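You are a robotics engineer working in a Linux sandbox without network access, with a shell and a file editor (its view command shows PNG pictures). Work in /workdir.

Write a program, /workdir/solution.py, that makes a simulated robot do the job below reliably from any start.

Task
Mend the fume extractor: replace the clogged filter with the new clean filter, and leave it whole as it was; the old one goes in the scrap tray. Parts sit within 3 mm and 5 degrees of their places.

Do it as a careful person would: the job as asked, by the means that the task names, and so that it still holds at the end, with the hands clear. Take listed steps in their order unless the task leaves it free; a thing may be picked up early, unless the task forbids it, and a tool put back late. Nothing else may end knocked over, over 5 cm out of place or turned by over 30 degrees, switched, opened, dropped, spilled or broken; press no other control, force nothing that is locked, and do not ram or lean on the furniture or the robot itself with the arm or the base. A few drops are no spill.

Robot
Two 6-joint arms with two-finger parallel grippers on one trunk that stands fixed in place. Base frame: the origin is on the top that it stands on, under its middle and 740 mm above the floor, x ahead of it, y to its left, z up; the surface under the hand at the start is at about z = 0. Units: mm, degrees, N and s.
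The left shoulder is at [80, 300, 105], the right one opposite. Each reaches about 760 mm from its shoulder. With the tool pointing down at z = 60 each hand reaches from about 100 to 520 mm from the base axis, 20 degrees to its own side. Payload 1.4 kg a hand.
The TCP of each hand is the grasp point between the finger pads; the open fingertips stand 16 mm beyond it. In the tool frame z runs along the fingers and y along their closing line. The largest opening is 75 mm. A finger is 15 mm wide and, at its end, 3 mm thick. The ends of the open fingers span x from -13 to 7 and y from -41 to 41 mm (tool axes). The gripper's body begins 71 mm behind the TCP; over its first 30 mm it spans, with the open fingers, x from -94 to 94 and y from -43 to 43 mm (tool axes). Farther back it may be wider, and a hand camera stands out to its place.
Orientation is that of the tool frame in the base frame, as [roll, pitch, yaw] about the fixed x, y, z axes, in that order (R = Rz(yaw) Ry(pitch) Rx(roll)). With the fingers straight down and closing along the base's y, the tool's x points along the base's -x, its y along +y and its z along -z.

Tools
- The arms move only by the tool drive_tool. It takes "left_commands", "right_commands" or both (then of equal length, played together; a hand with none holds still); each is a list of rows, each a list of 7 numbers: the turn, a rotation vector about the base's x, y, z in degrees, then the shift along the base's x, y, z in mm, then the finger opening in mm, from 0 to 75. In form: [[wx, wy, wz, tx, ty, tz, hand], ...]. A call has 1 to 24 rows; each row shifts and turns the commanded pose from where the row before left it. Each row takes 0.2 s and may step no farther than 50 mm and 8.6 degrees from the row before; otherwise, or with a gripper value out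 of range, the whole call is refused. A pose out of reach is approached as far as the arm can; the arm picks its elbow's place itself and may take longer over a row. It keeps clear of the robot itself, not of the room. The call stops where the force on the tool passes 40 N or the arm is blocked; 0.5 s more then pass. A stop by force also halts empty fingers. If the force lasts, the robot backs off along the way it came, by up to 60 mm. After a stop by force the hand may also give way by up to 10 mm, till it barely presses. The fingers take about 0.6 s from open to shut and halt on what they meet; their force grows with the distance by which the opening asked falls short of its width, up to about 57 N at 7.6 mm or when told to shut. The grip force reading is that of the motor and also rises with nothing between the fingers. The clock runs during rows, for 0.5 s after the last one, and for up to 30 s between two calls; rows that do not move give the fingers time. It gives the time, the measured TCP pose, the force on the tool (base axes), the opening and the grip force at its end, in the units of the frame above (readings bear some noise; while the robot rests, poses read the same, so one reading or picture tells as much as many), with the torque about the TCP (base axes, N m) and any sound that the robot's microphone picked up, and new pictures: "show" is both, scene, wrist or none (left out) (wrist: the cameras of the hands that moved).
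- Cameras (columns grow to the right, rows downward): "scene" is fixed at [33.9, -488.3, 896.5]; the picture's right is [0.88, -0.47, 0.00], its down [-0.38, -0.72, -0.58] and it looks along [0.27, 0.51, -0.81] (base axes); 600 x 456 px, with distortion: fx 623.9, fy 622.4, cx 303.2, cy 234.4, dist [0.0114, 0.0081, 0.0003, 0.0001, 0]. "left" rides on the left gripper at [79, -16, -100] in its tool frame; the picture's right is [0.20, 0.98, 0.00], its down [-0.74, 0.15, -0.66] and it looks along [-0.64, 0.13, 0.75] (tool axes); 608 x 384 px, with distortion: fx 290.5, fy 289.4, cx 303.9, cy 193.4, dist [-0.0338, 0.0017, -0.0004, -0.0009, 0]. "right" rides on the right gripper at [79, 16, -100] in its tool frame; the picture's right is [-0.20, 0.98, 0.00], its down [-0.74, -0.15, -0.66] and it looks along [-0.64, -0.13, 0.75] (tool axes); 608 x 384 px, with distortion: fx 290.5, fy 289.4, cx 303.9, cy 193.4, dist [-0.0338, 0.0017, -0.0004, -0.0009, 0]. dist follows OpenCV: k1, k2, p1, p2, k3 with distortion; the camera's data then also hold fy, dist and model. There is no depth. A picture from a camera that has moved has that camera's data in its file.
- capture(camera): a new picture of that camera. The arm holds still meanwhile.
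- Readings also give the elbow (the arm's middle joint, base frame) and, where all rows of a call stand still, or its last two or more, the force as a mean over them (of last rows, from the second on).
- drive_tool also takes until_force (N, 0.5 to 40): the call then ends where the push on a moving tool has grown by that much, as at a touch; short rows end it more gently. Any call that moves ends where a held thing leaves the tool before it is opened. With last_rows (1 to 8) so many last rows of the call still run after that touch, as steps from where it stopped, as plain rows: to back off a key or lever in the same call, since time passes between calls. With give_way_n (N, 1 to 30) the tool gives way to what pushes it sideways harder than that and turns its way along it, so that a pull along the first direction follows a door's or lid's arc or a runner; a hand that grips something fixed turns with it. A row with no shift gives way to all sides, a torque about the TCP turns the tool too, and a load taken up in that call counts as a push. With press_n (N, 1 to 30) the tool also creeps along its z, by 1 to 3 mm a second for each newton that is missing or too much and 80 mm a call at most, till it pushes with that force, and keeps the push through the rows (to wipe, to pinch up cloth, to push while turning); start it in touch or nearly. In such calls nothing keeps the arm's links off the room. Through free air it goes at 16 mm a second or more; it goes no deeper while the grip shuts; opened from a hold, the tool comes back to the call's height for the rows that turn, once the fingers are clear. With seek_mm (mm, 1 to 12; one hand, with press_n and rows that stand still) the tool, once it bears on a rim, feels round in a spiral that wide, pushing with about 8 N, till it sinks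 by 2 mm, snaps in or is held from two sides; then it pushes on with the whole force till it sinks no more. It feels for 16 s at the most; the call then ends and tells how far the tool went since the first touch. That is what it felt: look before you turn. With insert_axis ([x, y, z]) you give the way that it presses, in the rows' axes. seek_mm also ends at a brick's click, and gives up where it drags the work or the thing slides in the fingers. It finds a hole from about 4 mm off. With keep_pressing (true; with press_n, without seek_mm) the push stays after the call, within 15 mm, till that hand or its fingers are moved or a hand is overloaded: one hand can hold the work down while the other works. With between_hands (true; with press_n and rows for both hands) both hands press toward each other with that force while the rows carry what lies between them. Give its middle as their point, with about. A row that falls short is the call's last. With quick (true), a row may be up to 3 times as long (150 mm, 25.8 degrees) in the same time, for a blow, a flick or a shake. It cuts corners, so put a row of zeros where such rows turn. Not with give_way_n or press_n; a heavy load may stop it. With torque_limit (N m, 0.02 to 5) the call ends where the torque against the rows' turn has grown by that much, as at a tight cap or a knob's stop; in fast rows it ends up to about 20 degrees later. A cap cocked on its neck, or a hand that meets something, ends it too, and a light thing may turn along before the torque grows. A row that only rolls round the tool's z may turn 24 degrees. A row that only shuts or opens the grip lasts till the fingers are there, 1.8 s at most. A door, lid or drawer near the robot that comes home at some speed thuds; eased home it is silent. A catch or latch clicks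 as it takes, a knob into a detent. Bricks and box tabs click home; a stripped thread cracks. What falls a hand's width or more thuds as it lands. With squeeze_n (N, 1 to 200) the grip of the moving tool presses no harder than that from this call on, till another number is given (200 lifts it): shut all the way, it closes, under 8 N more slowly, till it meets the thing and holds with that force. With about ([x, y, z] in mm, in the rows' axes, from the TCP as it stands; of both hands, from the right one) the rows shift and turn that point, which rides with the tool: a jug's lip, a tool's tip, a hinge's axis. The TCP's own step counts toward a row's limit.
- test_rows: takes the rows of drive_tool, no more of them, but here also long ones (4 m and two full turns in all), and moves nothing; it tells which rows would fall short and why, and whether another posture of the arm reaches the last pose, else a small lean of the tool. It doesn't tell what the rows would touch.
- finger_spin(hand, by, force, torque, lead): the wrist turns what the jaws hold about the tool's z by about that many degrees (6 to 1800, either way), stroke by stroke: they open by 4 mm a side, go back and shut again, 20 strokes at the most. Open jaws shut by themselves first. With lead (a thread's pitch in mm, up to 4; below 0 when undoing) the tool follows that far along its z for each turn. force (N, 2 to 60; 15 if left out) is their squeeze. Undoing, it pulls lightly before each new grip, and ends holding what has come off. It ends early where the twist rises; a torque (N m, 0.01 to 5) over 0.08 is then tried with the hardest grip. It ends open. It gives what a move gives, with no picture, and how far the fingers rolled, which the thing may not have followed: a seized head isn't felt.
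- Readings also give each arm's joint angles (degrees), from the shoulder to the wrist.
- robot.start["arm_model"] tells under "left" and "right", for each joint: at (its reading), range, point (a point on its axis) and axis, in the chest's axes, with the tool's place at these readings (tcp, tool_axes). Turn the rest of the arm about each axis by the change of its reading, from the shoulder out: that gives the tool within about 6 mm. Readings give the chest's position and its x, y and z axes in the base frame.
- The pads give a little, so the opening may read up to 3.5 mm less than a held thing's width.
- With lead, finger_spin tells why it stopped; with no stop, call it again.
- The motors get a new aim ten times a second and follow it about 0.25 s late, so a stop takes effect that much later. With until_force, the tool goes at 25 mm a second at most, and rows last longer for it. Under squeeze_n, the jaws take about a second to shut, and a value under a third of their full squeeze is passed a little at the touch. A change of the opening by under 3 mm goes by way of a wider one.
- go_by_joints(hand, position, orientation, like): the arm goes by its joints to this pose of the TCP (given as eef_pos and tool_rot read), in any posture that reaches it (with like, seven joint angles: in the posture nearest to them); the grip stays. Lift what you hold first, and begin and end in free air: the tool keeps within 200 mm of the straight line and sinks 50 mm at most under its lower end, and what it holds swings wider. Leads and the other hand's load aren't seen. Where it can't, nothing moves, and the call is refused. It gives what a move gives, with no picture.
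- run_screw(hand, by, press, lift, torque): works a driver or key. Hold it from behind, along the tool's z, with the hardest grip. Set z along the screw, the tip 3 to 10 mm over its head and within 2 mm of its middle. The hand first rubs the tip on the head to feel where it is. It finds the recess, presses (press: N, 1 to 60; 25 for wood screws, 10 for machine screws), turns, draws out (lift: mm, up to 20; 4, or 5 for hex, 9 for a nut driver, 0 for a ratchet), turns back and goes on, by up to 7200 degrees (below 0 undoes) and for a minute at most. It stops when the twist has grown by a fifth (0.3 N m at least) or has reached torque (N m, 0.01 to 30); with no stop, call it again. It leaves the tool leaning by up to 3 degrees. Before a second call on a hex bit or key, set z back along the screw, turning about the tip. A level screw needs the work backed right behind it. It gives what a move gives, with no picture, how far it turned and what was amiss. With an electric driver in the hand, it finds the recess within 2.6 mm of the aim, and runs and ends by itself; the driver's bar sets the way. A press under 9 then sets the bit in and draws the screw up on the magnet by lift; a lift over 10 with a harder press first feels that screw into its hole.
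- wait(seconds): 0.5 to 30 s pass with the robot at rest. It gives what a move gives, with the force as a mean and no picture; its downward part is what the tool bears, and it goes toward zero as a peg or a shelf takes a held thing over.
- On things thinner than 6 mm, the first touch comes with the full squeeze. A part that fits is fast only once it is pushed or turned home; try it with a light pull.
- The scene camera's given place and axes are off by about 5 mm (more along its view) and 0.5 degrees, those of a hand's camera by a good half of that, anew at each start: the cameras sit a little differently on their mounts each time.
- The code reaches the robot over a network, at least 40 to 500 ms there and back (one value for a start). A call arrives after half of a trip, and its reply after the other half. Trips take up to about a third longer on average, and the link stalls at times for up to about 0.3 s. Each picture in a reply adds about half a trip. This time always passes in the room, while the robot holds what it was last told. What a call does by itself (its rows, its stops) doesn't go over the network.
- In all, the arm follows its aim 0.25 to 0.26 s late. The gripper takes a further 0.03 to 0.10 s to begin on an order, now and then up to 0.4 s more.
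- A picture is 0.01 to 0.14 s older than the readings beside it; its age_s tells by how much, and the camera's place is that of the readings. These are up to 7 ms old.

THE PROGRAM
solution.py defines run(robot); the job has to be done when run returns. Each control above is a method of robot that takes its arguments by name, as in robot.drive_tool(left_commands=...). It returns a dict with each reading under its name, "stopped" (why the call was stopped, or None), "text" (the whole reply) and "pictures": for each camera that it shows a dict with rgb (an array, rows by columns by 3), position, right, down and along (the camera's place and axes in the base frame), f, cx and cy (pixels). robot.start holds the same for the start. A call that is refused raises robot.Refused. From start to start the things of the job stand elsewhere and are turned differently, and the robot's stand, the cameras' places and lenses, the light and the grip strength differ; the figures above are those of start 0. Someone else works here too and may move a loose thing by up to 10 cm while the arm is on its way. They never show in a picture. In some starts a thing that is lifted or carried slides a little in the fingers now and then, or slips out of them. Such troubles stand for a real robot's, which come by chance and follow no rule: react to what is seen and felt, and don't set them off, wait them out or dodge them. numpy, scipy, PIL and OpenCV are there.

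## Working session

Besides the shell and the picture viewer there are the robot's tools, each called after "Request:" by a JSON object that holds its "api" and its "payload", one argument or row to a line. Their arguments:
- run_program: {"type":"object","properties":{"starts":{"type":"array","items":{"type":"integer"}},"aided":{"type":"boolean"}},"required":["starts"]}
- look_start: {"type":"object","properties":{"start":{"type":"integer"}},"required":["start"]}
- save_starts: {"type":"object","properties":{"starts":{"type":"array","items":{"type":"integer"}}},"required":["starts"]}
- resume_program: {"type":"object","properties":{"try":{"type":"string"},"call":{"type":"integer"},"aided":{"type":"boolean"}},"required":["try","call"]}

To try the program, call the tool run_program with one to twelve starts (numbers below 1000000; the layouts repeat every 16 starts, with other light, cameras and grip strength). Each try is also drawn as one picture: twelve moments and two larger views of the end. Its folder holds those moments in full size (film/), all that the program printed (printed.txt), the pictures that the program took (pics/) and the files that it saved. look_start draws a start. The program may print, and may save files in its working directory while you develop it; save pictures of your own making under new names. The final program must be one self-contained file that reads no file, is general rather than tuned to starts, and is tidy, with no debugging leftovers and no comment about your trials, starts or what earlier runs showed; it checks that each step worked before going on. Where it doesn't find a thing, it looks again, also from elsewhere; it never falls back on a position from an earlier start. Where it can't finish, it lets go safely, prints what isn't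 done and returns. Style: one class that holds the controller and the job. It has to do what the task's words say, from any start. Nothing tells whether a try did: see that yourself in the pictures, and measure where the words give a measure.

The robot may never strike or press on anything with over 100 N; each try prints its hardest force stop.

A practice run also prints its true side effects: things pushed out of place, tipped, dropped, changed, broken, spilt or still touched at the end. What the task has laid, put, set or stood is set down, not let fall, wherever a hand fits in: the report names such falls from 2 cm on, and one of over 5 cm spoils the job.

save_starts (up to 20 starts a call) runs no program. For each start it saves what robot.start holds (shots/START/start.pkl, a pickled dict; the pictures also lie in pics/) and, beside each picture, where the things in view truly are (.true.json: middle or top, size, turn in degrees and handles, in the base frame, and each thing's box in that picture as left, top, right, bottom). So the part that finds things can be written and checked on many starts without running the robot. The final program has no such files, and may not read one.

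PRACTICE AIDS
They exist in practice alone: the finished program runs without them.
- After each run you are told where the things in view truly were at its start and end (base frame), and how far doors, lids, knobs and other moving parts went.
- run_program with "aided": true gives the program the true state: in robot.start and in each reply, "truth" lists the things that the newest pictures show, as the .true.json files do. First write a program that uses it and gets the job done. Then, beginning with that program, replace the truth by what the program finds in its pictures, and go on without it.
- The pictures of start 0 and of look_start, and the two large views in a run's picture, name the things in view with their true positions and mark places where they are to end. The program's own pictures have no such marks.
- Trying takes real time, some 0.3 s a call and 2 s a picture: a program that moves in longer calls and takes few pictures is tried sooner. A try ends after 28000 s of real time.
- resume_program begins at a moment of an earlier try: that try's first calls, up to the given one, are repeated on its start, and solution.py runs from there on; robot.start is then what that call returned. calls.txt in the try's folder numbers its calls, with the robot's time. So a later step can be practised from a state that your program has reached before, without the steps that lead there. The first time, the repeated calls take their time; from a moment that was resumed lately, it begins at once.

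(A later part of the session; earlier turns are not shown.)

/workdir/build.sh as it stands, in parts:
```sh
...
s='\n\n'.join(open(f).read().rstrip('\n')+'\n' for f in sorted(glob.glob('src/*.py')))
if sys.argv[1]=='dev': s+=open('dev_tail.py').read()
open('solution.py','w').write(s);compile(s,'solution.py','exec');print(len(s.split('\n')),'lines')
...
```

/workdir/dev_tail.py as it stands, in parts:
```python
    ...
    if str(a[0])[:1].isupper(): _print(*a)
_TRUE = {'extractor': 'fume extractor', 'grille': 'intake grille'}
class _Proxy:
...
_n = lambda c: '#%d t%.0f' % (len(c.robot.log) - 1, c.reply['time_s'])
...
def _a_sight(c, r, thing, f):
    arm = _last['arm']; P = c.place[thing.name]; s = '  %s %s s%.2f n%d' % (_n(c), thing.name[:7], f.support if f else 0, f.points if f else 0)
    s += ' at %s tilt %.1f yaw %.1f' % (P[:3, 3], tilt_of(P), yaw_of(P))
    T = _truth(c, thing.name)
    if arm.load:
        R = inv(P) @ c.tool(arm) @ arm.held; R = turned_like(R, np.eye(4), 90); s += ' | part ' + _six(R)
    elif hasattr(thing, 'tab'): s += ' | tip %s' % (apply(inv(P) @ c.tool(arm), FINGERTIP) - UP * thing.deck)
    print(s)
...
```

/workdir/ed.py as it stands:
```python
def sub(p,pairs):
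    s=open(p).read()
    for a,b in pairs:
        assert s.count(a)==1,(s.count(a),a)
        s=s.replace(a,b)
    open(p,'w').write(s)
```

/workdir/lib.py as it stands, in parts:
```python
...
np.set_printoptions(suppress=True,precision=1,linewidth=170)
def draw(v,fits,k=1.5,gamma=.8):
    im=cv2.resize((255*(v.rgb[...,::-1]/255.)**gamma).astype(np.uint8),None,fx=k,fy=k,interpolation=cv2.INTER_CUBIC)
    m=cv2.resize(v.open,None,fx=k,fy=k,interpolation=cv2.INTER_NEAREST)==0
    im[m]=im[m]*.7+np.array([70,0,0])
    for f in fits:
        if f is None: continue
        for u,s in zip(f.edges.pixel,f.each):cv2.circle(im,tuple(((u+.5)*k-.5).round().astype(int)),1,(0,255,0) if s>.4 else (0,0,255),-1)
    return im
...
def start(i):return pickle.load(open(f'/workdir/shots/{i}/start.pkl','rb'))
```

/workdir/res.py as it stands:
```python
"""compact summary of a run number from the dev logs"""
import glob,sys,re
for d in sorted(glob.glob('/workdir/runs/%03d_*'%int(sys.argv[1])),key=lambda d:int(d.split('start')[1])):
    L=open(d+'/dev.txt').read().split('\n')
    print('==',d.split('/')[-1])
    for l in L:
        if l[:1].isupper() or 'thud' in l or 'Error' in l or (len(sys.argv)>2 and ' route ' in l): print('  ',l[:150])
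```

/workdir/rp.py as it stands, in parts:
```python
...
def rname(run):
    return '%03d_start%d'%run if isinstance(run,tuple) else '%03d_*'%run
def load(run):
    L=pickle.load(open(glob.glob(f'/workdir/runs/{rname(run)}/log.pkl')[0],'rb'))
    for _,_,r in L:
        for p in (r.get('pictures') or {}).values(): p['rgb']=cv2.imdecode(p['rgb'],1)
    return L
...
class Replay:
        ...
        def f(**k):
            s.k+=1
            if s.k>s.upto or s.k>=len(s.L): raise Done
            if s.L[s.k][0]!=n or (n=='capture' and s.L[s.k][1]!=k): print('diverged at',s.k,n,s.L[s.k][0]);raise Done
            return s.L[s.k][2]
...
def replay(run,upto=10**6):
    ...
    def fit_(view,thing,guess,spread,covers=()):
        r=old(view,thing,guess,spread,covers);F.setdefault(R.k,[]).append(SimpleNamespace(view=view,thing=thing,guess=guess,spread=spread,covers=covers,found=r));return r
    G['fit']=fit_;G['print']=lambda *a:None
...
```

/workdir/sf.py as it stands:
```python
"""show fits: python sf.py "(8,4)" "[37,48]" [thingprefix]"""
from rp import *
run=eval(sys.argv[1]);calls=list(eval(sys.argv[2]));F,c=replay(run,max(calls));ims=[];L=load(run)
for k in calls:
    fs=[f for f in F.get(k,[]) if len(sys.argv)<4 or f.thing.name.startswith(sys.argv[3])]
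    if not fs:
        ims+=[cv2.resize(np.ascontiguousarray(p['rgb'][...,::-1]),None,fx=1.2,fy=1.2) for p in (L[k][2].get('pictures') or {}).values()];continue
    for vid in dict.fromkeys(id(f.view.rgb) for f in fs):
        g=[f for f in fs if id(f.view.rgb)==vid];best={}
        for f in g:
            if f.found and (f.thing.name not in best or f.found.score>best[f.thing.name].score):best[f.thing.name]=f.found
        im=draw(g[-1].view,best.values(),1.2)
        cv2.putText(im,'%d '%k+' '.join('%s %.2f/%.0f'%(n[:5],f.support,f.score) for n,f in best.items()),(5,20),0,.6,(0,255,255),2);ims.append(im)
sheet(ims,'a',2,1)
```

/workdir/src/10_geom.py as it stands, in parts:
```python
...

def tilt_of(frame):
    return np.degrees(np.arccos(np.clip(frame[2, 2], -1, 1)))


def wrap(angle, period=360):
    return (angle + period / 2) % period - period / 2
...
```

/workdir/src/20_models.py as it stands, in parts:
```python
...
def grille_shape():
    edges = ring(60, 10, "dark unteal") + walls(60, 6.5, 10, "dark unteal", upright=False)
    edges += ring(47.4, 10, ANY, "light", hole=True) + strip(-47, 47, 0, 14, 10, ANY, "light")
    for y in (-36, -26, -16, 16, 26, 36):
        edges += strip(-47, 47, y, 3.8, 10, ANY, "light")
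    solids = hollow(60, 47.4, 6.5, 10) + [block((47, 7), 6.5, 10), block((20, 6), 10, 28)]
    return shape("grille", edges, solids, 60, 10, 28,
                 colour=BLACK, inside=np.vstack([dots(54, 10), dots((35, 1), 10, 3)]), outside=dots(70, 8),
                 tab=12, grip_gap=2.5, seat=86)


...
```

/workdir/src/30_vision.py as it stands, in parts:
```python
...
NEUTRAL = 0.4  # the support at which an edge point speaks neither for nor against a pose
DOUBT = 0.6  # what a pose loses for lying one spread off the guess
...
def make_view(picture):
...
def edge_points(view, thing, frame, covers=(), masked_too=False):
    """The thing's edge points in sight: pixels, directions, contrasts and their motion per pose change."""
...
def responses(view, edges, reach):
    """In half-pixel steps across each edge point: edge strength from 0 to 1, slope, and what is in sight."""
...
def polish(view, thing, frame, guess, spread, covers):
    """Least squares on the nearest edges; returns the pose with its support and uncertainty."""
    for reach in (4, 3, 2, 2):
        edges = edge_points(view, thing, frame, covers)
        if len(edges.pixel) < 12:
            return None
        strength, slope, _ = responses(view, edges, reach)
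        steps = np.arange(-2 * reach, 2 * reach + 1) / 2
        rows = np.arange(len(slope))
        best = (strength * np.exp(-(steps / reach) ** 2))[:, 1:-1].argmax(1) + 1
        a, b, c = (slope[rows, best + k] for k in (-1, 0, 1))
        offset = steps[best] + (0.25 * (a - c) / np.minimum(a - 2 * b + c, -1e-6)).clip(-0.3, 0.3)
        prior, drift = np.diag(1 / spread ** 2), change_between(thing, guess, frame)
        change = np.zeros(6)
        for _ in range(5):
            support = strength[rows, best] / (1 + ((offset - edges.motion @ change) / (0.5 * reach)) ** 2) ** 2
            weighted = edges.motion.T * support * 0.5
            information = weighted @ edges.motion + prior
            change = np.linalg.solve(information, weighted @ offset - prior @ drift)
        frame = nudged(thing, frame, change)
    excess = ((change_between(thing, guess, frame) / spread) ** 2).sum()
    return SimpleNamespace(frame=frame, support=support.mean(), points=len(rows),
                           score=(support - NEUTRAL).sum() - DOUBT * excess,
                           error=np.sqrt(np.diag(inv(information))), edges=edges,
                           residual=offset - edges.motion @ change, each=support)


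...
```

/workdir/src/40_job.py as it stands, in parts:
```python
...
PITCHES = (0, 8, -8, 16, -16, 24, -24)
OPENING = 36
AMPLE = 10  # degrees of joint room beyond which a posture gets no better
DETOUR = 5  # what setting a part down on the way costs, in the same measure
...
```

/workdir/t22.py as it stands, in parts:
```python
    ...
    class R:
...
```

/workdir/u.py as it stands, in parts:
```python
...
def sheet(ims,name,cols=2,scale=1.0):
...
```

Request:
{"api": "run_program", "payload": {
  "starts": [19,21,23,27,29,31,32,34]
}}

```text
start 19: the program ran to its end; ended at 186 s after 105 calls; force stops 0; side effects: none; picture: runs/010_start19/film.png
truly, at the start (base frame, mm): fume extractor middle [271.0, -9.0, 46.0], turned -84.0 degrees; clean filter middle [230.0, 347.0, 22.0], turned -88.0 degrees; intake grille middle [271.0, -9.0, 100.0], turned -84.0 degrees; clogged filter middle [271.0, -9.0, 67.0], turned -84.0 degrees; scrap top [303.0, -239.0, 4.0], turned -70.0 degrees; blue parts board middle [302.0, 350.0, 5.0], turned -88.0 degrees; scrap tray middle [303.0, -239.0, 14.0], turned -70.0 degrees; orange t-shirt middle [464.0, -509.0, 39.0], its own corners (two of the hem, then the upper outer ends) [[440.0, -449.0, 5.0], [487.0, -500.0, 5.0], [454.0, -617.0, 5.0], [425.0, -534.0, 5.0]], the middle of its top edge [443.0, -525.0, 81.0], 17% lying open; washing basket middle [372.0, -528.0, 43.0], turned -90.0 degrees; green t-shirt middle [257.0, -538.0, 39.0], its own corners (two of the hem, then the upper outer ends) [[338.0, -543.0, 6.0], [262.0, -561.0, 5.0], [241.0, -440.0, 5.0], [318.0, -611.0, 7.0]], the middle of its top edge [165.0, -485.0, 6.0], 17% lying open; extractor leaflet middle [586.0, 15.0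, 133.0], turned -89.0 degrees; blue plug middle [269.0, 640.0, 6.0], turned 90.0 degrees; red plug middle [227.0, 652.0, 6.0], turned 90.0 degrees; green plug middle [143.0, 645.0, 6.0], turned 90.0 degrees
truly, at the end (base frame, mm): fume extractor middle [271.0, -9.0, 46.0], turned -84.0 degrees; clean filter middle [271.0, -8.0, 67.0], turned 97.0 degrees; intake grille middle [271.0, -9.0, 100.0], turned -84.0 degrees; clogged filter middle [303.0, -241.0, 21.0], turned -70.0 degrees; scrap top [303.0, -239.0, 4.0], turned -70.0 degrees; blue parts board middle [302.0, 350.0, 5.0], turned -88.0 degrees; scrap tray middle [303.0, -239.0, 14.0], turned -70.0 degrees; green t-shirt middle [257.0, -538.0, 39.0], its own corners (two of the hem, then the upper outer ends) [[338.0, -543.0, 6.0], [262.0, -561.0, 5.0], [241.0, -440.0, 5.0], [318.0, -611.0, 7.0]], the middle of its top edge [165.0, -485.0, 6.0], 17% lying open; washing basket middle [372.0, -528.0, 43.0], turned -90.0 degrees; orange t-shirt middle [464.0, -509.0, 39.0], its own corners (two of the hem, then the upper outer ends) [[440.0, -449.0, 5.0], [487.0, -500.0, 5.0], [454.0, -617.0, 5.0], [425.0, -534.0, 5.0]], the middle of its top edge [443.0, -525.0, 81.0], 17% lying open; blue plug middle [269.0, 640.0, 6.0], turned 90.0 degrees; red plug middle [227.0, 652.0, 6.0], turned 90.0 degrees; green plug middle [143.0, 645.0, 6.0], turned 90.0 degrees; orange plug middle [185.0, 680.0, 6.0], turned 90.0 degrees
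The filter is changed.

start 21: the program ran to its end; ended at 153 s after 106 calls; force stops 0; side effects: none; picture: runs/010_start21/film.png
truly, at the start (base frame, mm): fume extractor middle [376.0, 58.0, 46.0], turned -112.0 degrees; clean filter middle [370.0, 326.0, 22.0], turned -117.0 degrees; intake grille middle [376.0, 58.0, 100.0], turned -112.0 degrees; clogged filter middle [376.0, 58.0, 67.0], turned -112.0 degrees; scrap top [354.0, -234.0, 4.0], turned -60.0 degrees; blue parts board middle [348.0, 345.0, 5.0], turned -97.0 degrees; scrap tray middle [354.0, -234.0, 14.0], turned -60.0 degrees; washing basket middle [422.0, -528.0, 43.0], turned -90.0 degrees; orange t-shirt middle [514.0, -509.0, 39.0], its own corners (two of the hem, then the upper outer ends) [[490.0, -449.0, 5.0], [537.0, -500.0, 5.0], [504.0, -617.0, 5.0], [475.0, -534.0, 5.0]], the middle of its top edge [493.0, -525.0, 81.0], 17% lying open; green t-shirt middle [307.0, -538.0, 39.0], its own corners (two of the hem, then the upper outer ends) [[388.0, -543.0, 6.0], [312.0, -561.0, 5.0], [291.0, -440.0, 5.0], [368.0, -611.0, 7.0]], the middle of its top edge [215.0, -485.0, 6.0], 17% lying open; extractor leaflet middle [637.0, 75.0, 133.0], turned -92.0 degrees; green plug middle [193.0, 645.0, 6.0], turned 90.0 degrees; orange plug middle [235.0, 680.0, 6.0], turned 90.0 degrees
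truly, at the end (base frame, mm): fume extractor middle [376.0, 58.0, 46.0], turned -112.0 degrees; clean filter middle [376.0, 59.0, 67.0], turned -112.0 degrees; intake grille middle [376.0, 58.0, 100.0], turned -112.0 degrees; clogged filter middle [358.0, -235.0, 21.0], turned 119.0 degrees; scrap top [354.0, -234.0, 4.0], turned -60.0 degrees; blue parts board middle [348.0, 345.0, 5.0], turned -97.0 degrees; scrap tray middle [354.0, -234.0, 14.0], turned -60.0 degrees; green t-shirt middle [307.0, -538.0, 39.0], its own corners (two of the hem, then the upper outer ends) [[388.0, -543.0, 6.0], [312.0, -561.0, 5.0], [291.0, -440.0, 5.0], [368.0, -611.0, 7.0]], the middle of its top edge [215.0, -485.0, 6.0], 17% lying open; washing basket middle [422.0, -528.0, 43.0], turned -90.0 degrees; orange t-shirt middle [514.0, -509.0, 39.0], its own corners (two of the hem, then the upper outer ends) [[490.0, -449.0, 5.0], [537.0, -500.0, 5.0], [504.0, -617.0, 5.0], [475.0, -534.0, 5.0]], the middle of its top edge [493.0, -525.0, 81.0], 17% lying open; blue plug middle [319.0, 640.0, 6.0], turned 90.0 degrees; red plug middle [277.0, 652.0, 6.0], turned 90.0 degrees
The filter is changed.

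start 23: the program ran to its end; ended at 164 s after 108 calls; force stops 0; side effects: none; picture: runs/010_start23/film.png
truly, at the start (base frame, mm): fume extractor middle [293.0, -83.0, 46.0], turned -67.0 degrees; clean filter middle [284.0, 280.0, 22.0], turned -113.0 degrees; intake grille middle [293.0, -83.0, 100.0], turned -67.0 degrees; clogged filter middle [293.0, -83.0, 67.0], turned -67.0 degrees; scrap top [367.0, -323.0, 4.0], turned -68.0 degrees; scrap tray middle [367.0, -323.0, 14.0], turned -68.0 degrees; blue parts board middle [350.0, 252.0, 5.0], turned -113.0 degrees; extractor leaflet middle [629.0, -91.0, 133.0], turned -90.0 degrees; orange t-shirt middle [514.0, -609.0, 39.0], its own corners (two of the hem, then the upper outer ends) [[490.0, -549.0, 5.0], [537.0, -600.0, 5.0], [504.0, -717.0, 5.0], [475.0, -634.0, 5.0]], the middle of its top edge [493.0, -625.0, 81.0], 17% lying open; washing basket middle [422.0, -628.0, 43.0], turned -90.0 degrees; green t-shirt middle [307.0, -638.0, 39.0], its own corners (two of the hem, then the upper outer ends) [[388.0, -643.0, 6.0], [312.0, -661.0, 5.0], [291.0, -540.0, 5.0], [368.0, -711.0, 7.0]], the middle of its top edge [215.0, -585.0, 6.0], 17% lying open
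truly, at the end (base frame, mm): fume extractor middle [293.0, -83.0, 46.0], turned -67.0 degrees; clean filter middle [293.0, -83.0, 67.0], turned 112.0 degrees; intake grille middle [293.0, -83.0, 100.0], turned -67.0 degrees; clogged filter middle [366.0, -323.0, 21.0], turned 111.0 degrees; scrap top [367.0, -323.0, 4.0], turned -68.0 degrees; scrap tray middle [367.0, -323.0, 14.0], turned -68.0 degrees; blue parts board middle [350.0, 252.0, 5.0], turned -113.0 degrees; green t-shirt middle [307.0, -638.0, 39.0], its own corners (two of the hem, then the upper outer ends) [[388.0, -643.0, 6.0], [312.0, -661.0, 5.0], [291.0, -540.0, 5.0], [368.0, -711.0, 7.0]], the middle of its top edge [215.0, -585.0, 6.0], 17% lying open; washing basket middle [422.0, -628.0, 43.0], turned -90.0 degrees; orange t-shirt middle [514.0, -609.0, 39.0], its own corners (two of the hem, then the upper outer ends) [[490.0, -549.0, 5.0], [537.0, -600.0, 5.0], [504.0, -717.0, 5.0], [475.0, -634.0, 5.0]], the middle of its top edge [493.0, -625.0, 81.0], 17% lying open
The filter is changed.

start 27: the program ran to its end; ended at 166 s after 106 calls; force stops 0; side effects: none; picture: runs/010_start27/film.png
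truly, at the start (base frame, mm): fume extractor middle [184.0, -84.0, 46.0], turned -25.0 degrees; clean filter middle [221.0, 213.0, 22.0], turned -95.0 degrees; intake grille middle [184.0, -84.0, 100.0], turned -25.0 degrees; clogged filter middle [184.0, -84.0, 67.0], turned -25.0 degrees; scrap top [446.0, -276.0, 4.0], turned -77.0 degrees; scrap tray middle [446.0, -276.0, 14.0], turned -77.0 degrees; blue parts board middle [292.0, 206.0, 5.0], turned -95.0 degrees; extractor leaflet middle [587.0, 84.0, 133.0], turned -88.0 degrees; blue plug middle [269.0, 540.0, 6.0], turned 90.0 degrees; red plug middle [227.0, 552.0, 6.0], turned 90.0 degrees; orange t-shirt middle [464.0, -609.0, 39.0], its own corners (two of the hem, then the upper outer ends) [[440.0, -549.0, 5.0], [487.0, -600.0, 5.0], [454.0, -717.0, 5.0], [425.0, -634.0, 5.0]], the middle of its top edge [443.0, -625.0, 81.0], 17% lying open; washing basket middle [372.0, -628.0, 43.0], turned -90.0 degrees; green t-shirt middle [257.0, -638.0, 39.0], its own corners (two of the hem, then the upper outer ends) [[338.0, -643.0, 6.0], [262.0, -661.0, 5.0], [241.0, -540.0, 5.0], [318.0, -711.0, 7.0]], the middle of its top edge [165.0, -585.0, 6.0], 17% lying open
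truly, at the end (base frame, mm): fume extractor middle [184.0, -84.0, 46.0], turned -25.0 degrees; clean filter middle [184.0, -84.0, 67.0], turned 155.0 degrees; intake grille middle [184.0, -84.0, 100.0], turned -25.0 degrees; clogged filter middle [446.0, -280.0, 21.0], turned -77.0 degrees; scrap top [446.0, -276.0, 4.0], turned -77.0 degrees; blue parts board middle [292.0, 206.0, 5.0], turned -95.0 degrees; blue plug middle [269.0, 540.0, 6.0], turned 90.0 degrees; red plug middle [227.0, 552.0, 6.0], turned 90.0 degrees; scrap tray middle [446.0, -276.0, 14.0], turned -77.0 degrees; green t-shirt middle [257.0, -638.0, 39.0], its own corners (two of the hem, then the upper outer ends) [[338.0, -643.0, 6.0], [262.0, -661.0, 5.0], [241.0, -540.0, 5.0], [318.0, -711.0, 7.0]], the middle of its top edge [165.0, -585.0, 6.0], 17% lying open; washing basket middle [372.0, -628.0, 43.0], turned -90.0 degrees; orange t-shirt middle [464.0, -609.0, 39.0], its own corners (two of the hem, then the upper outer ends) [[440.0, -549.0, 5.0], [487.0, -600.0, 5.0], [454.0, -717.0, 5.0], [425.0, -634.0, 5.0]], the middle of its top edge [443.0, -625.0, 81.0], 17% lying open; extractor leaflet middle [587.0, 84.0, 133.0], turned -88.0 degrees
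The filter is changed.

start 29: the program ran to its end; ended at 190 s after 107 calls; force stops 0; side effects: none; picture: runs/010_start29/film.png
truly, at the start (base frame, mm): fume extractor middle [277.0, -96.0, 46.0], turned -79.0 degrees; clean filter middle [356.0, 177.0, 22.0], turned 95.0 degrees; intake grille middle [277.0, -96.0, 100.0], turned -79.0 degrees; clogged filter middle [277.0, -96.0, 67.0], turned -79.0 degrees; scrap top [375.0, -315.0, 4.0], turned -88.0 degrees; scrap tray middle [375.0, -315.0, 14.0], turned -88.0 degrees; blue parts board middle [341.0, 187.0, 5.0], turned -98.0 degrees; extractor leaflet middle [645.0, -72.0, 133.0], turned -89.0 degrees; orange t-shirt middle [514.0, -609.0, 39.0], its own corners (two of the hem, then the upper outer ends) [[490.0, -549.0, 5.0], [537.0, -600.0, 5.0], [504.0, -717.0, 5.0], [475.0, -634.0, 5.0]], the middle of its top edge [493.0, -625.0, 81.0], 17% lying open; washing basket middle [422.0, -628.0, 43.0], turned -90.0 degrees; green t-shirt middle [307.0, -638.0, 39.0], its own corners (two of the hem, then the upper outer ends) [[388.0, -643.0, 6.0], [312.0, -661.0, 5.0], [291.0, -540.0, 5.0], [368.0, -711.0, 7.0]], the middle of its top edge [215.0, -585.0, 6.0], 17% lying open
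truly, at the end (base frame, mm): fume extractor middle [276.0, -96.0, 46.0], turned -79.0 degrees; clean filter middle [276.0, -96.0, 67.0], turned 101.0 degrees; intake grille middle [276.0, -96.0, 100.0], turned -79.0 degrees; clogged filter middle [372.0, -320.0, 21.0], turned -88.0 degrees; scrap top [375.0, -315.0, 4.0], turned -88.0 degrees; scrap tray middle [375.0, -315.0, 14.0], turned -88.0 degrees; blue parts board middle [341.0, 187.0, 5.0], turned -98.0 degrees; green t-shirt middle [307.0, -638.0, 39.0], its own corners (two of the hem, then the upper outer ends) [[388.0, -643.0, 6.0], [312.0, -661.0, 5.0], [291.0, -540.0, 5.0], [368.0, -711.0, 7.0]], the middle of its top edge [215.0, -585.0, 6.0], 17% lying open; washing basket middle [422.0, -628.0, 43.0], turned -90.0 degrees; orange t-shirt middle [514.0, -609.0, 39.0], its own corners (two of the hem, then the upper outer ends) [[490.0, -549.0, 5.0], [537.0, -600.0, 5.0], [504.0, -717.0, 5.0], [475.0, -634.0, 5.0]], the middle of its top edge [493.0, -625.0, 81.0], 17% lying open
The filter is changed.

start 31: the program ran to its end; ended at 171 s after 113 calls; force stops 0; side effects: none; picture: runs/010_start31/film.png
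truly, at the start (base frame, mm): fume extractor middle [361.0, -32.0, 46.0], turned -58.0 degrees; clean filter middle [312.0, 231.0, 22.0], turned -109.0 degrees; intake grille middle [361.0, -32.0, 100.0], turned -58.0 degrees; clogged filter middle [361.0, -32.0, 67.0], turned -58.0 degrees; scrap top [346.0, -280.0, 4.0], turned -94.0 degrees; scrap tray middle [346.0, -280.0, 14.0], turned -94.0 degrees; blue parts board middle [310.0, 236.0, 5.0], turned -88.0 degrees; extractor leaflet middle [584.0, -107.0, 133.0], turned -88.0 degrees; orange t-shirt middle [464.0, -609.0, 39.0], its own corners (two of the hem, then the upper outer ends) [[440.0, -549.0, 5.0], [487.0, -600.0, 5.0], [454.0, -717.0, 5.0], [425.0, -634.0, 5.0]], the middle of its top edge [443.0, -625.0, 81.0], 17% lying open; washing basket middle [372.0, -628.0, 43.0], turned -90.0 degrees; orange plug middle [185.0, 580.0, 6.0], turned 90.0 degrees; green plug middle [143.0, 545.0, 6.0], turned 90.0 degrees; green t-shirt middle [257.0, -638.0, 39.0], its own corners (two of the hem, then the upper outer ends) [[338.0, -643.0, 6.0], [262.0, -661.0, 5.0], [241.0, -540.0, 5.0], [318.0, -711.0, 7.0]], the middle of its top edge [165.0, -585.0, 6.0], 17% lying open; white plug middle [101.0, 569.0, 6.0], turned 90.0 degrees
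truly, at the end (base frame, mm): fume extractor middle [361.0, -32.0, 46.0], turned -58.0 degrees; clean filter middle [360.0, -33.0, 67.0], turned -57.0 degrees; intake grille middle [361.0, -32.0, 100.0], turned -58.0 degrees; clogged filter middle [345.0, -280.0, 21.0], turned -94.0 degrees; scrap top [346.0, -280.0, 4.0], turned -94.0 degrees; scrap tray middle [346.0, -280.0, 14.0], turned -94.0 degrees; blue parts board middle [310.0, 236.0, 5.0], turned -88.0 degrees; blue plug middle [269.0, 540.0, 6.0], turned 90.0 degrees; red plug middle [227.0, 552.0, 6.0], turned 90.0 degrees; white plug middle [101.0, 569.0, 6.0], turned 90.0 degrees; green t-shirt middle [257.0, -638.0, 39.0], its own corners (two of the hem, then the upper outer ends) [[338.0, -643.0, 6.0], [262.0, -661.0, 5.0], [241.0, -540.0, 5.0], [318.0, -711.0, 7.0]], the middle of its top edge [165.0, -585.0, 6.0], 17% lying open; washing basket middle [372.0, -628.0, 43.0], turned -90.0 degrees; orange t-shirt middle [464.0, -609.0, 39.0], its own corners (two of the hem, then the upper outer ends) [[440.0, -549.0, 5.0], [487.0, -600.0, 5.0], [454.0, -717.0, 5.0], [425.0, -634.0, 5.0]], the middle of its top edge [443.0, -625.0, 81.0], 17% lying open; extractor leaflet middle [584.0, -107.0, 133.0], turned -88.0 degrees
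The filter is changed.

start 32: the program ran to its end; ended at 165 s after 105 calls; force stops 0; side effects: none; picture: runs/010_start32/film.png
truly, at the start (base frame, mm): fume extractor middle [255.0, -29.0, 46.0], turned -53.0 degrees; clean filter middle [452.0, 73.0, 17.0], turned -29.0 degrees; intake grille middle [255.0, -29.0, 100.0], turned -53.0 degrees; clogged filter middle [255.0, -29.0, 67.0], turned -53.0 degrees; scrap top [387.0, -239.0, 4.0], turned -96.0 degrees; blue parts board middle [359.0, 285.0, 5.0], turned -98.0 degrees; scrap tray middle [387.0, -239.0, 14.0], turned -96.0 degrees; orange t-shirt middle [514.0, -559.0, 39.0], its own corners (two of the hem, then the upper outer ends) [[490.0, -499.0, 5.0], [537.0, -550.0, 5.0], [504.0, -667.0, 5.0], [475.0, -584.0, 5.0]], the middle of its top edge [493.0, -575.0, 81.0], 17% lying open; washing basket middle [422.0, -578.0, 43.0], turned -90.0 degrees; green t-shirt middle [307.0, -588.0, 39.0], its own corners (two of the hem, then the upper outer ends) [[388.0, -593.0, 6.0], [312.0, -611.0, 5.0], [291.0, -490.0, 5.0], [368.0, -661.0, 7.0]], the middle of its top edge [215.0, -535.0, 6.0], 17% lying open; blue plug middle [319.0, 590.0, 6.0], turned 90.0 degrees; extractor leaflet middle [638.0, -12.0, 133.0], turned -89.0 degrees; green plug middle [193.0, 595.0, 6.0], turned 90.0 degrees; orange plug middle [235.0, 630.0, 6.0], turned 90.0 degrees; white plug middle [151.0, 619.0, 6.0], turned 90.0 degrees
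truly, at the end (base frame, mm): fume extractor middle [255.0, -29.0, 46.0], turned -53.0 degrees; clean filter middle [256.0, -28.0, 67.0], turned -53.0 degrees; intake grille middle [255.0, -29.0, 100.0], turned -54.0 degrees; clogged filter middle [385.0, -242.0, 21.0], turned -96.0 degrees; scrap top [387.0, -239.0, 4.0], turned -96.0 degrees; blue parts board middle [359.0, 285.0, 5.0], turned -98.0 degrees; scrap tray middle [387.0, -239.0, 14.0], turned -96.0 degrees; green t-shirt middle [307.0, -588.0, 39.0], its own corners (two of the hem, then the upper outer ends) [[388.0, -593.0, 6.0], [312.0, -611.0, 5.0], [291.0, -490.0, 5.0], [368.0, -661.0, 7.0]], the middle of its top edge [215.0, -535.0, 6.0], 17% lying open; blue plug middle [319.0, 590.0, 6.0], turned 90.0 degrees; green plug middle [193.0, 595.0, 6.0], turned 90.0 degrees; red plug middle [277.0, 602.0, 6.0], turned 90.0 degrees; orange plug middle [235.0, 630.0, 6.0], turned 90.0 degrees; washing basket middle [422.0, -578.0, 43.0], turned -90.0 degrees; orange t-shirt middle [514.0, -559.0, 39.0], its own corners (two of the hem, then the upper outer ends) [[490.0, -499.0, 5.0], [537.0, -550.0, 5.0], [504.0, -667.0, 5.0], [475.0, -584.0, 5.0]], the middle of its top edge [493.0, -575.0, 81.0], 17% lying open
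The filter is changed.

start 34: the program ran to its end; ended at 182 s after 129 calls; force stops 0; side effects: none; picture: runs/010_start34/film.png
truly, at the start (base frame, mm): fume extractor middle [200.0, -11.0, 46.0], turned -129.0 degrees; clean filter middle [267.0, 283.0, 22.0], turned -99.0 degrees; intake grille middle [200.0, -11.0, 100.0], turned -129.0 degrees; clogged filter middle [200.0, -11.0, 67.0], turned -129.0 degrees; scrap top [346.0, -258.0, 4.0], turned -89.0 degrees; scrap tray middle [346.0, -258.0, 14.0], turned -89.0 degrees; blue parts board middle [310.0, 308.0, 5.0], turned -81.0 degrees; extractor leaflet middle [578.0, 85.0, 133.0], turned -90.0 degrees; orange t-shirt middle [464.0, -559.0, 39.0], its own corners (two of the hem, then the upper outer ends) [[440.0, -499.0, 5.0], [487.0, -550.0, 5.0], [454.0, -667.0, 5.0], [425.0, -584.0, 5.0]], the middle of its top edge [443.0, -575.0, 81.0], 17% lying open; washing basket middle [372.0, -578.0, 43.0], turned -90.0 degrees; green t-shirt middle [257.0, -588.0, 39.0], its own corners (two of the hem, then the upper outer ends) [[338.0, -593.0, 6.0], [262.0, -611.0, 5.0], [241.0, -490.0, 5.0], [318.0, -661.0, 7.0]], the middle of its top edge [165.0, -535.0, 6.0], 17% lying open
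truly, at the end (base frame, mm): fume extractor middle [200.0, -11.0, 46.0], turned -129.0 degrees; clean filter middle [200.0, -10.0, 67.0], turned -129.0 degrees; intake grille middle [200.0, -11.0, 100.0], turned -129.0 degrees; clogged filter middle [342.0, -263.0, 21.0], turned -89.0 degrees; scrap top [346.0, -258.0, 4.0], turned -89.0 degrees; blue parts board middle [310.0, 308.0, 5.0], turned -81.0 degrees; scrap tray middle [346.0, -258.0, 14.0], turned -89.0 degrees; green t-shirt middle [257.0, -588.0, 39.0], its own corners (two of the hem, then the upper outer ends) [[338.0, -593.0, 6.0], [262.0, -611.0, 5.0], [241.0, -490.0, 5.0], [318.0, -661.0, 7.0]], the middle of its top edge [165.0, -535.0, 6.0], 17% lying open; washing basket middle [372.0, -578.0, 43.0], turned -90.0 degrees; orange t-shirt middle [464.0, -559.0, 39.0], its own corners (two of the hem, then the upper outer ends) [[440.0, -499.0, 5.0], [487.0, -550.0, 5.0], [454.0, -667.0, 5.0], [425.0, -584.0, 5.0]], the middle of its top edge [443.0, -575.0, 81.0], 17% lying open; extractor leaflet middle [578.0, 85.0, 133.0], turned -90.0 degrees
Trying again: the fingers did not shut on the grille's tab.
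The filter is changed.
```

```bash
cd /workdir && grep -B7 -A8 "^Trying" runs/010_start34/dev.txt | cut -c1-150; python - <<'E'
from rp import *
import re
ims=[]
for run in ((10,19),(10,21),(10,32),(9,1),(10,29),(10,27)):
    L=load(run);ks=[int(m[1]) for l in open(glob.glob('runs/%s/dev.txt'%rname(run))[0]) if (m:=re.match(r'  #(\d+) t\d+ clean f.*tip',l))]
    for k in (ks[1],):
        ims.append(np.ascontiguousarray(list(L[k][2]['pictures'].values())[0]['rgb'][:300,104:504,::-1]))
sheet(ims,'a',3,1.3)
im=cv2.imread('shots/0/pics/000_scene.png')
v=make_view(start(2)['pictures']['scene']);cv2.imwrite('v/b.png',cv2.resize(np.vstack([np.ascontiguousarray(start(i)['pictures']['scene']['rgb'][:230,:,::-1]) for i in(2,13)]),None,fx=2,fy=2,interpolation=cv2.INTER_CUBIC))
E
```

```text
  cal left [ 0.   0.2  0.4  2.   1.5 -0. ] z 0.4 tilt 0.1 
  scene shift [-12.6   1.4   0. ]
#11 t18 route grille left pitch 0 value 4.7 goal [322.4 106.4   0. ] 150 True
  #13 t23 grille s0.79 n378 at [193.2  -9.1  87.4] tilt 0.1 yaw 51.1 | tip [ 1.7 -0.3 31.2]
  #15 t24 grille s0.76 n357 at [192.8  -9.4  87.4] tilt 0.2 yaw 51.2 | tip [ 0.7 -0.2 12.5]
  #17 t26 grille s0.77 n344 at [193.2  -9.7  87.6] tilt 0.1 yaw 51.2 | tip [-0.7 -0.   1.8]
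#18 t28 shut 34.7 54.4
Trying again: the fingers did not shut on the grille's tab.
#20 t30 route grille left pitch 0 value 4.6 goal [322.4 106.4   0. ] 150 True
  #22 t33 extract s0.79 n433 at [195.7  -7.8   0.8] tilt 0.2 yaw 51.5
  cal left [ 0.   0.2  0.5  1.9  1.4 -0. ] z 0.4 tilt 0.1 
#23 t33 route grille left pitch 0 value 4.8 goal [322.4 106.4   0. ] 150 True
  #25 t38 grille s0.78 n381 at [193.   -9.6  86.7] tilt 0.1 yaw 51.2 | tip [ 4.5 -0.1 33. ]
  #27 t39 grille s0.78 n355 at [192.7  -9.8  86.9] tilt 0.1 yaw 51.2 | tip [ 1.4 -0.3 12.5]
  #29 t41 grille s0.76 n342 at [192.6 -10.1  87. ] tilt 0.1 yaw 51.2 | tip [-0.  -0.1  2.3]
#30 t42 shut 10.9 55.0
```

View /workdir/v/a.png

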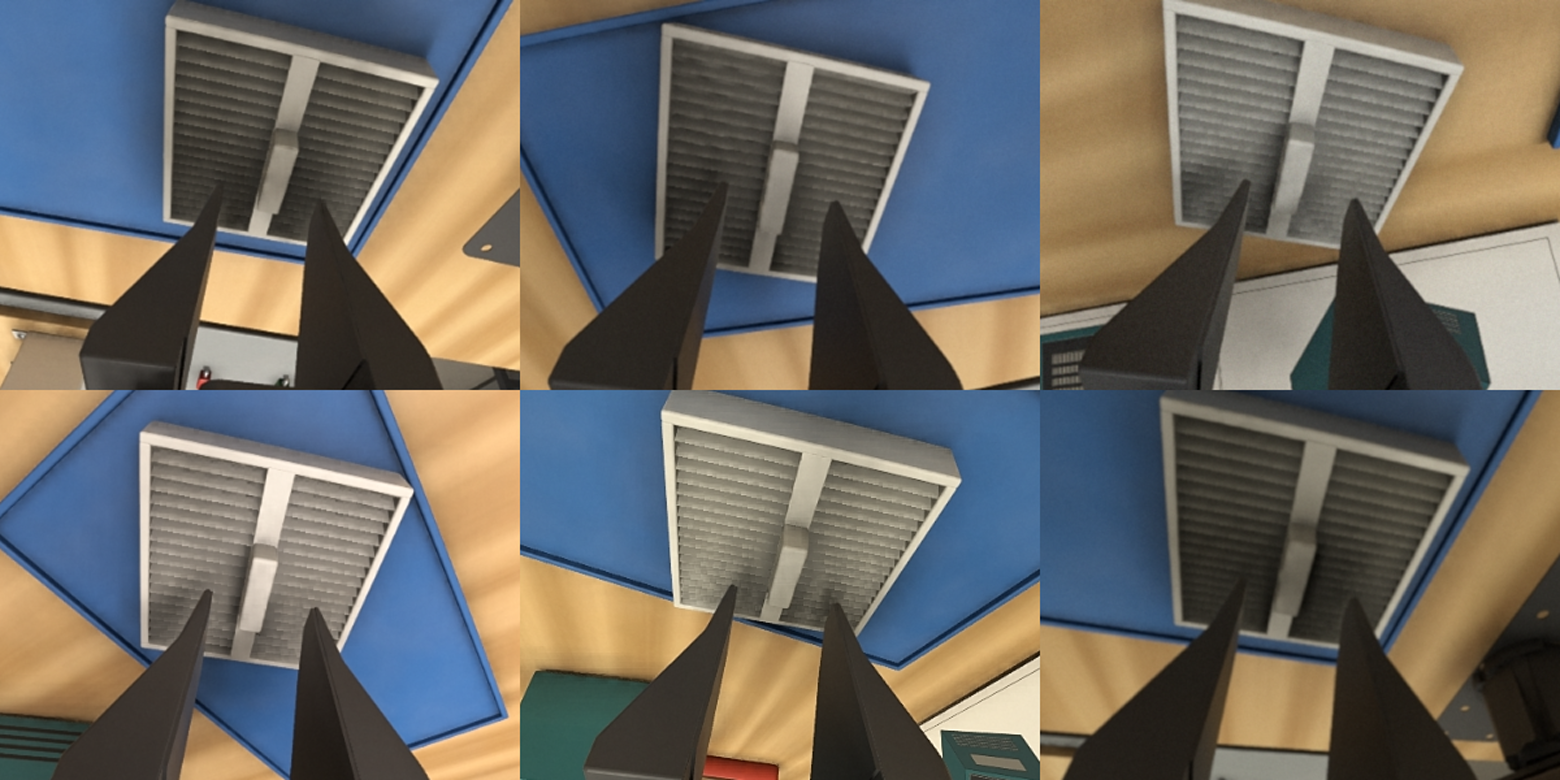

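View /workdir/v/b.png

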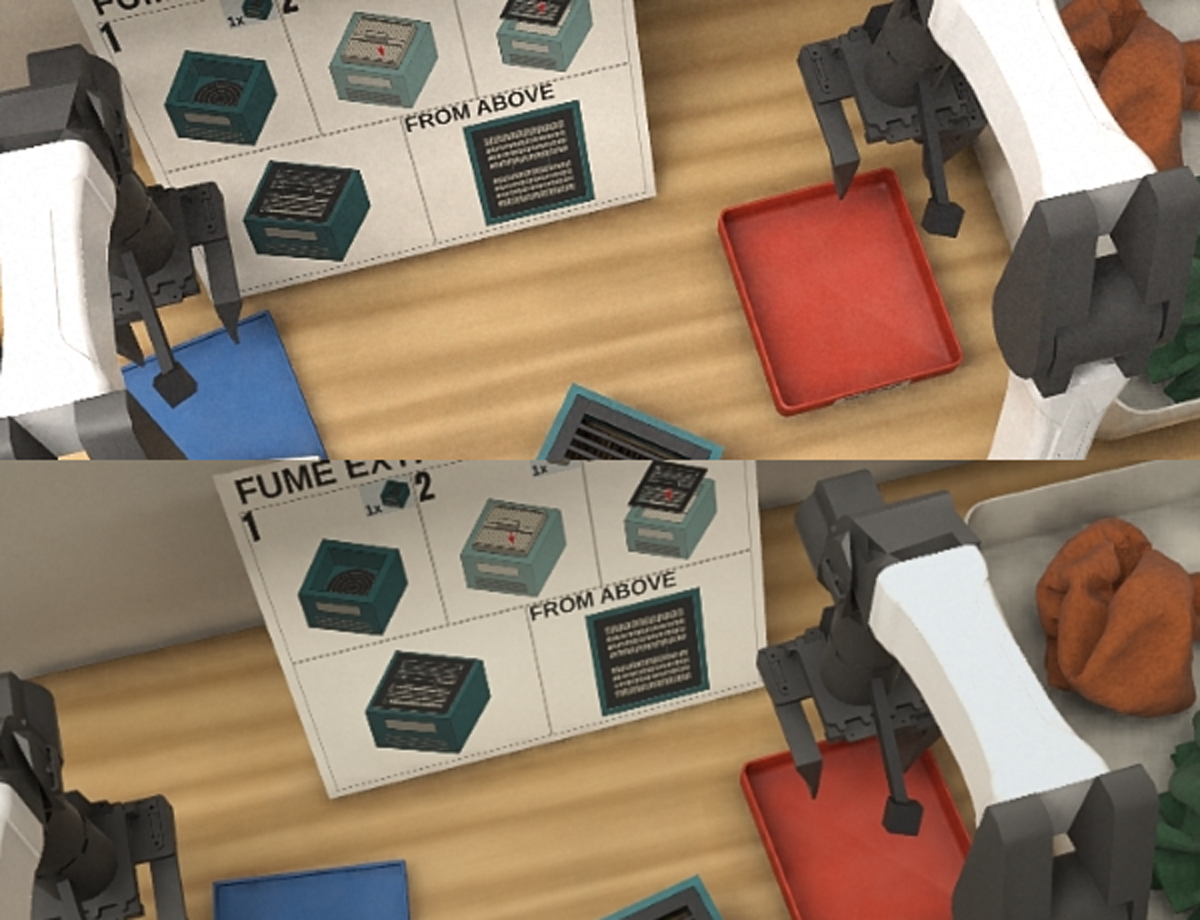

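```bash
cd /workdir && python - <<'E'
from ed import sub
sub('src/40_job.py',[('OPENING = 36\n',"OPENING = 30  # the fingertips then stand over two of the grille's bars and cannot slip between them\n")])
sub('src/20_models.py',[('tab=12, grip_gap=2.5','tab=12, grip_gap=3.2')])
sub('src/10_geom.py',[('''def tilt_of(frame):
    return np.degrees(np.arccos(np.clip(frame[2, 2], -1, 1)))


''','')])
sub('src/30_vision.py',[
('''returns the pose with its support and uncertainty."""''','''returns the pose with its support and score."""'''),
('''            information = weighted @ edges.motion + prior
            change = np.linalg.solve(information, weighted @ offset - prior @ drift)
''','''            change = np.linalg.solve(weighted @ edges.motion + prior, weighted @ offset - prior @ drift)
'''),
('''    return SimpleNamespace(frame=frame, support=support.mean(), points=len(rows),
                           score=(support - NEUTRAL).sum() - DOUBT * excess,
                           error=np.sqrt(np.diag(inv(information))), edges=edges,
                           residual=offset - edges.motion @ change, each=support)
''','''    return SimpleNamespace(frame=frame, support=support.mean(), score=(support - NEUTRAL).sum() - DOUBT * excess)
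'''),
])
sub('dev_tail.py',[("' %s %s s%.2f n%d'"[1:] if 0 else "s%.2f n%d' % (_n(c), thing.name[:7], f.support if f else 0, f.points if f else 0)","s%.2f sc%d' % (_n(c), thing.name[:7], f.support if f else 0, f.score if f else 0)"),
("_TRUE = {","tilt_of = lambda f: np.degrees(np.arccos(np.clip(f[2, 2], -1, 1)))\n_TRUE = {")])
sub('lib.py',[("def draw(v,fits","tilt_of = lambda f: np.degrees(np.arccos(np.clip(f[2, 2], -1, 1)))\ndef draw(v,fits"),
("        for u,s in zip(f.edges.pixel,f.each):","        e=edge_points(v,f.thing,f.at,f.covers)\n        if not hasattr(v,'faint'):v.faint=.035\n        if not len(e.pixel):continue\n        for u,s in zip(e.pixel,responses(v,e,1)[0].max(1)):")])
sub('rp.py',[("F.setdefault(R.k,[])","r and vars(r).update(thing=thing,at=r.frame,covers=covers);F.setdefault(R.k,[])")])
E
sed -i 's/f.points/0/' t14.py; ./build.sh && python -m pyflakes solution.py 2>/dev/null; awk 'length>120{print FILENAME": "FNR": "length}' src/*.py
./build.sh dev
```

```text
1151 lines
src/15_kin.py: 52: 122
src/30_vision.py: 116: 125
1235 lines
```

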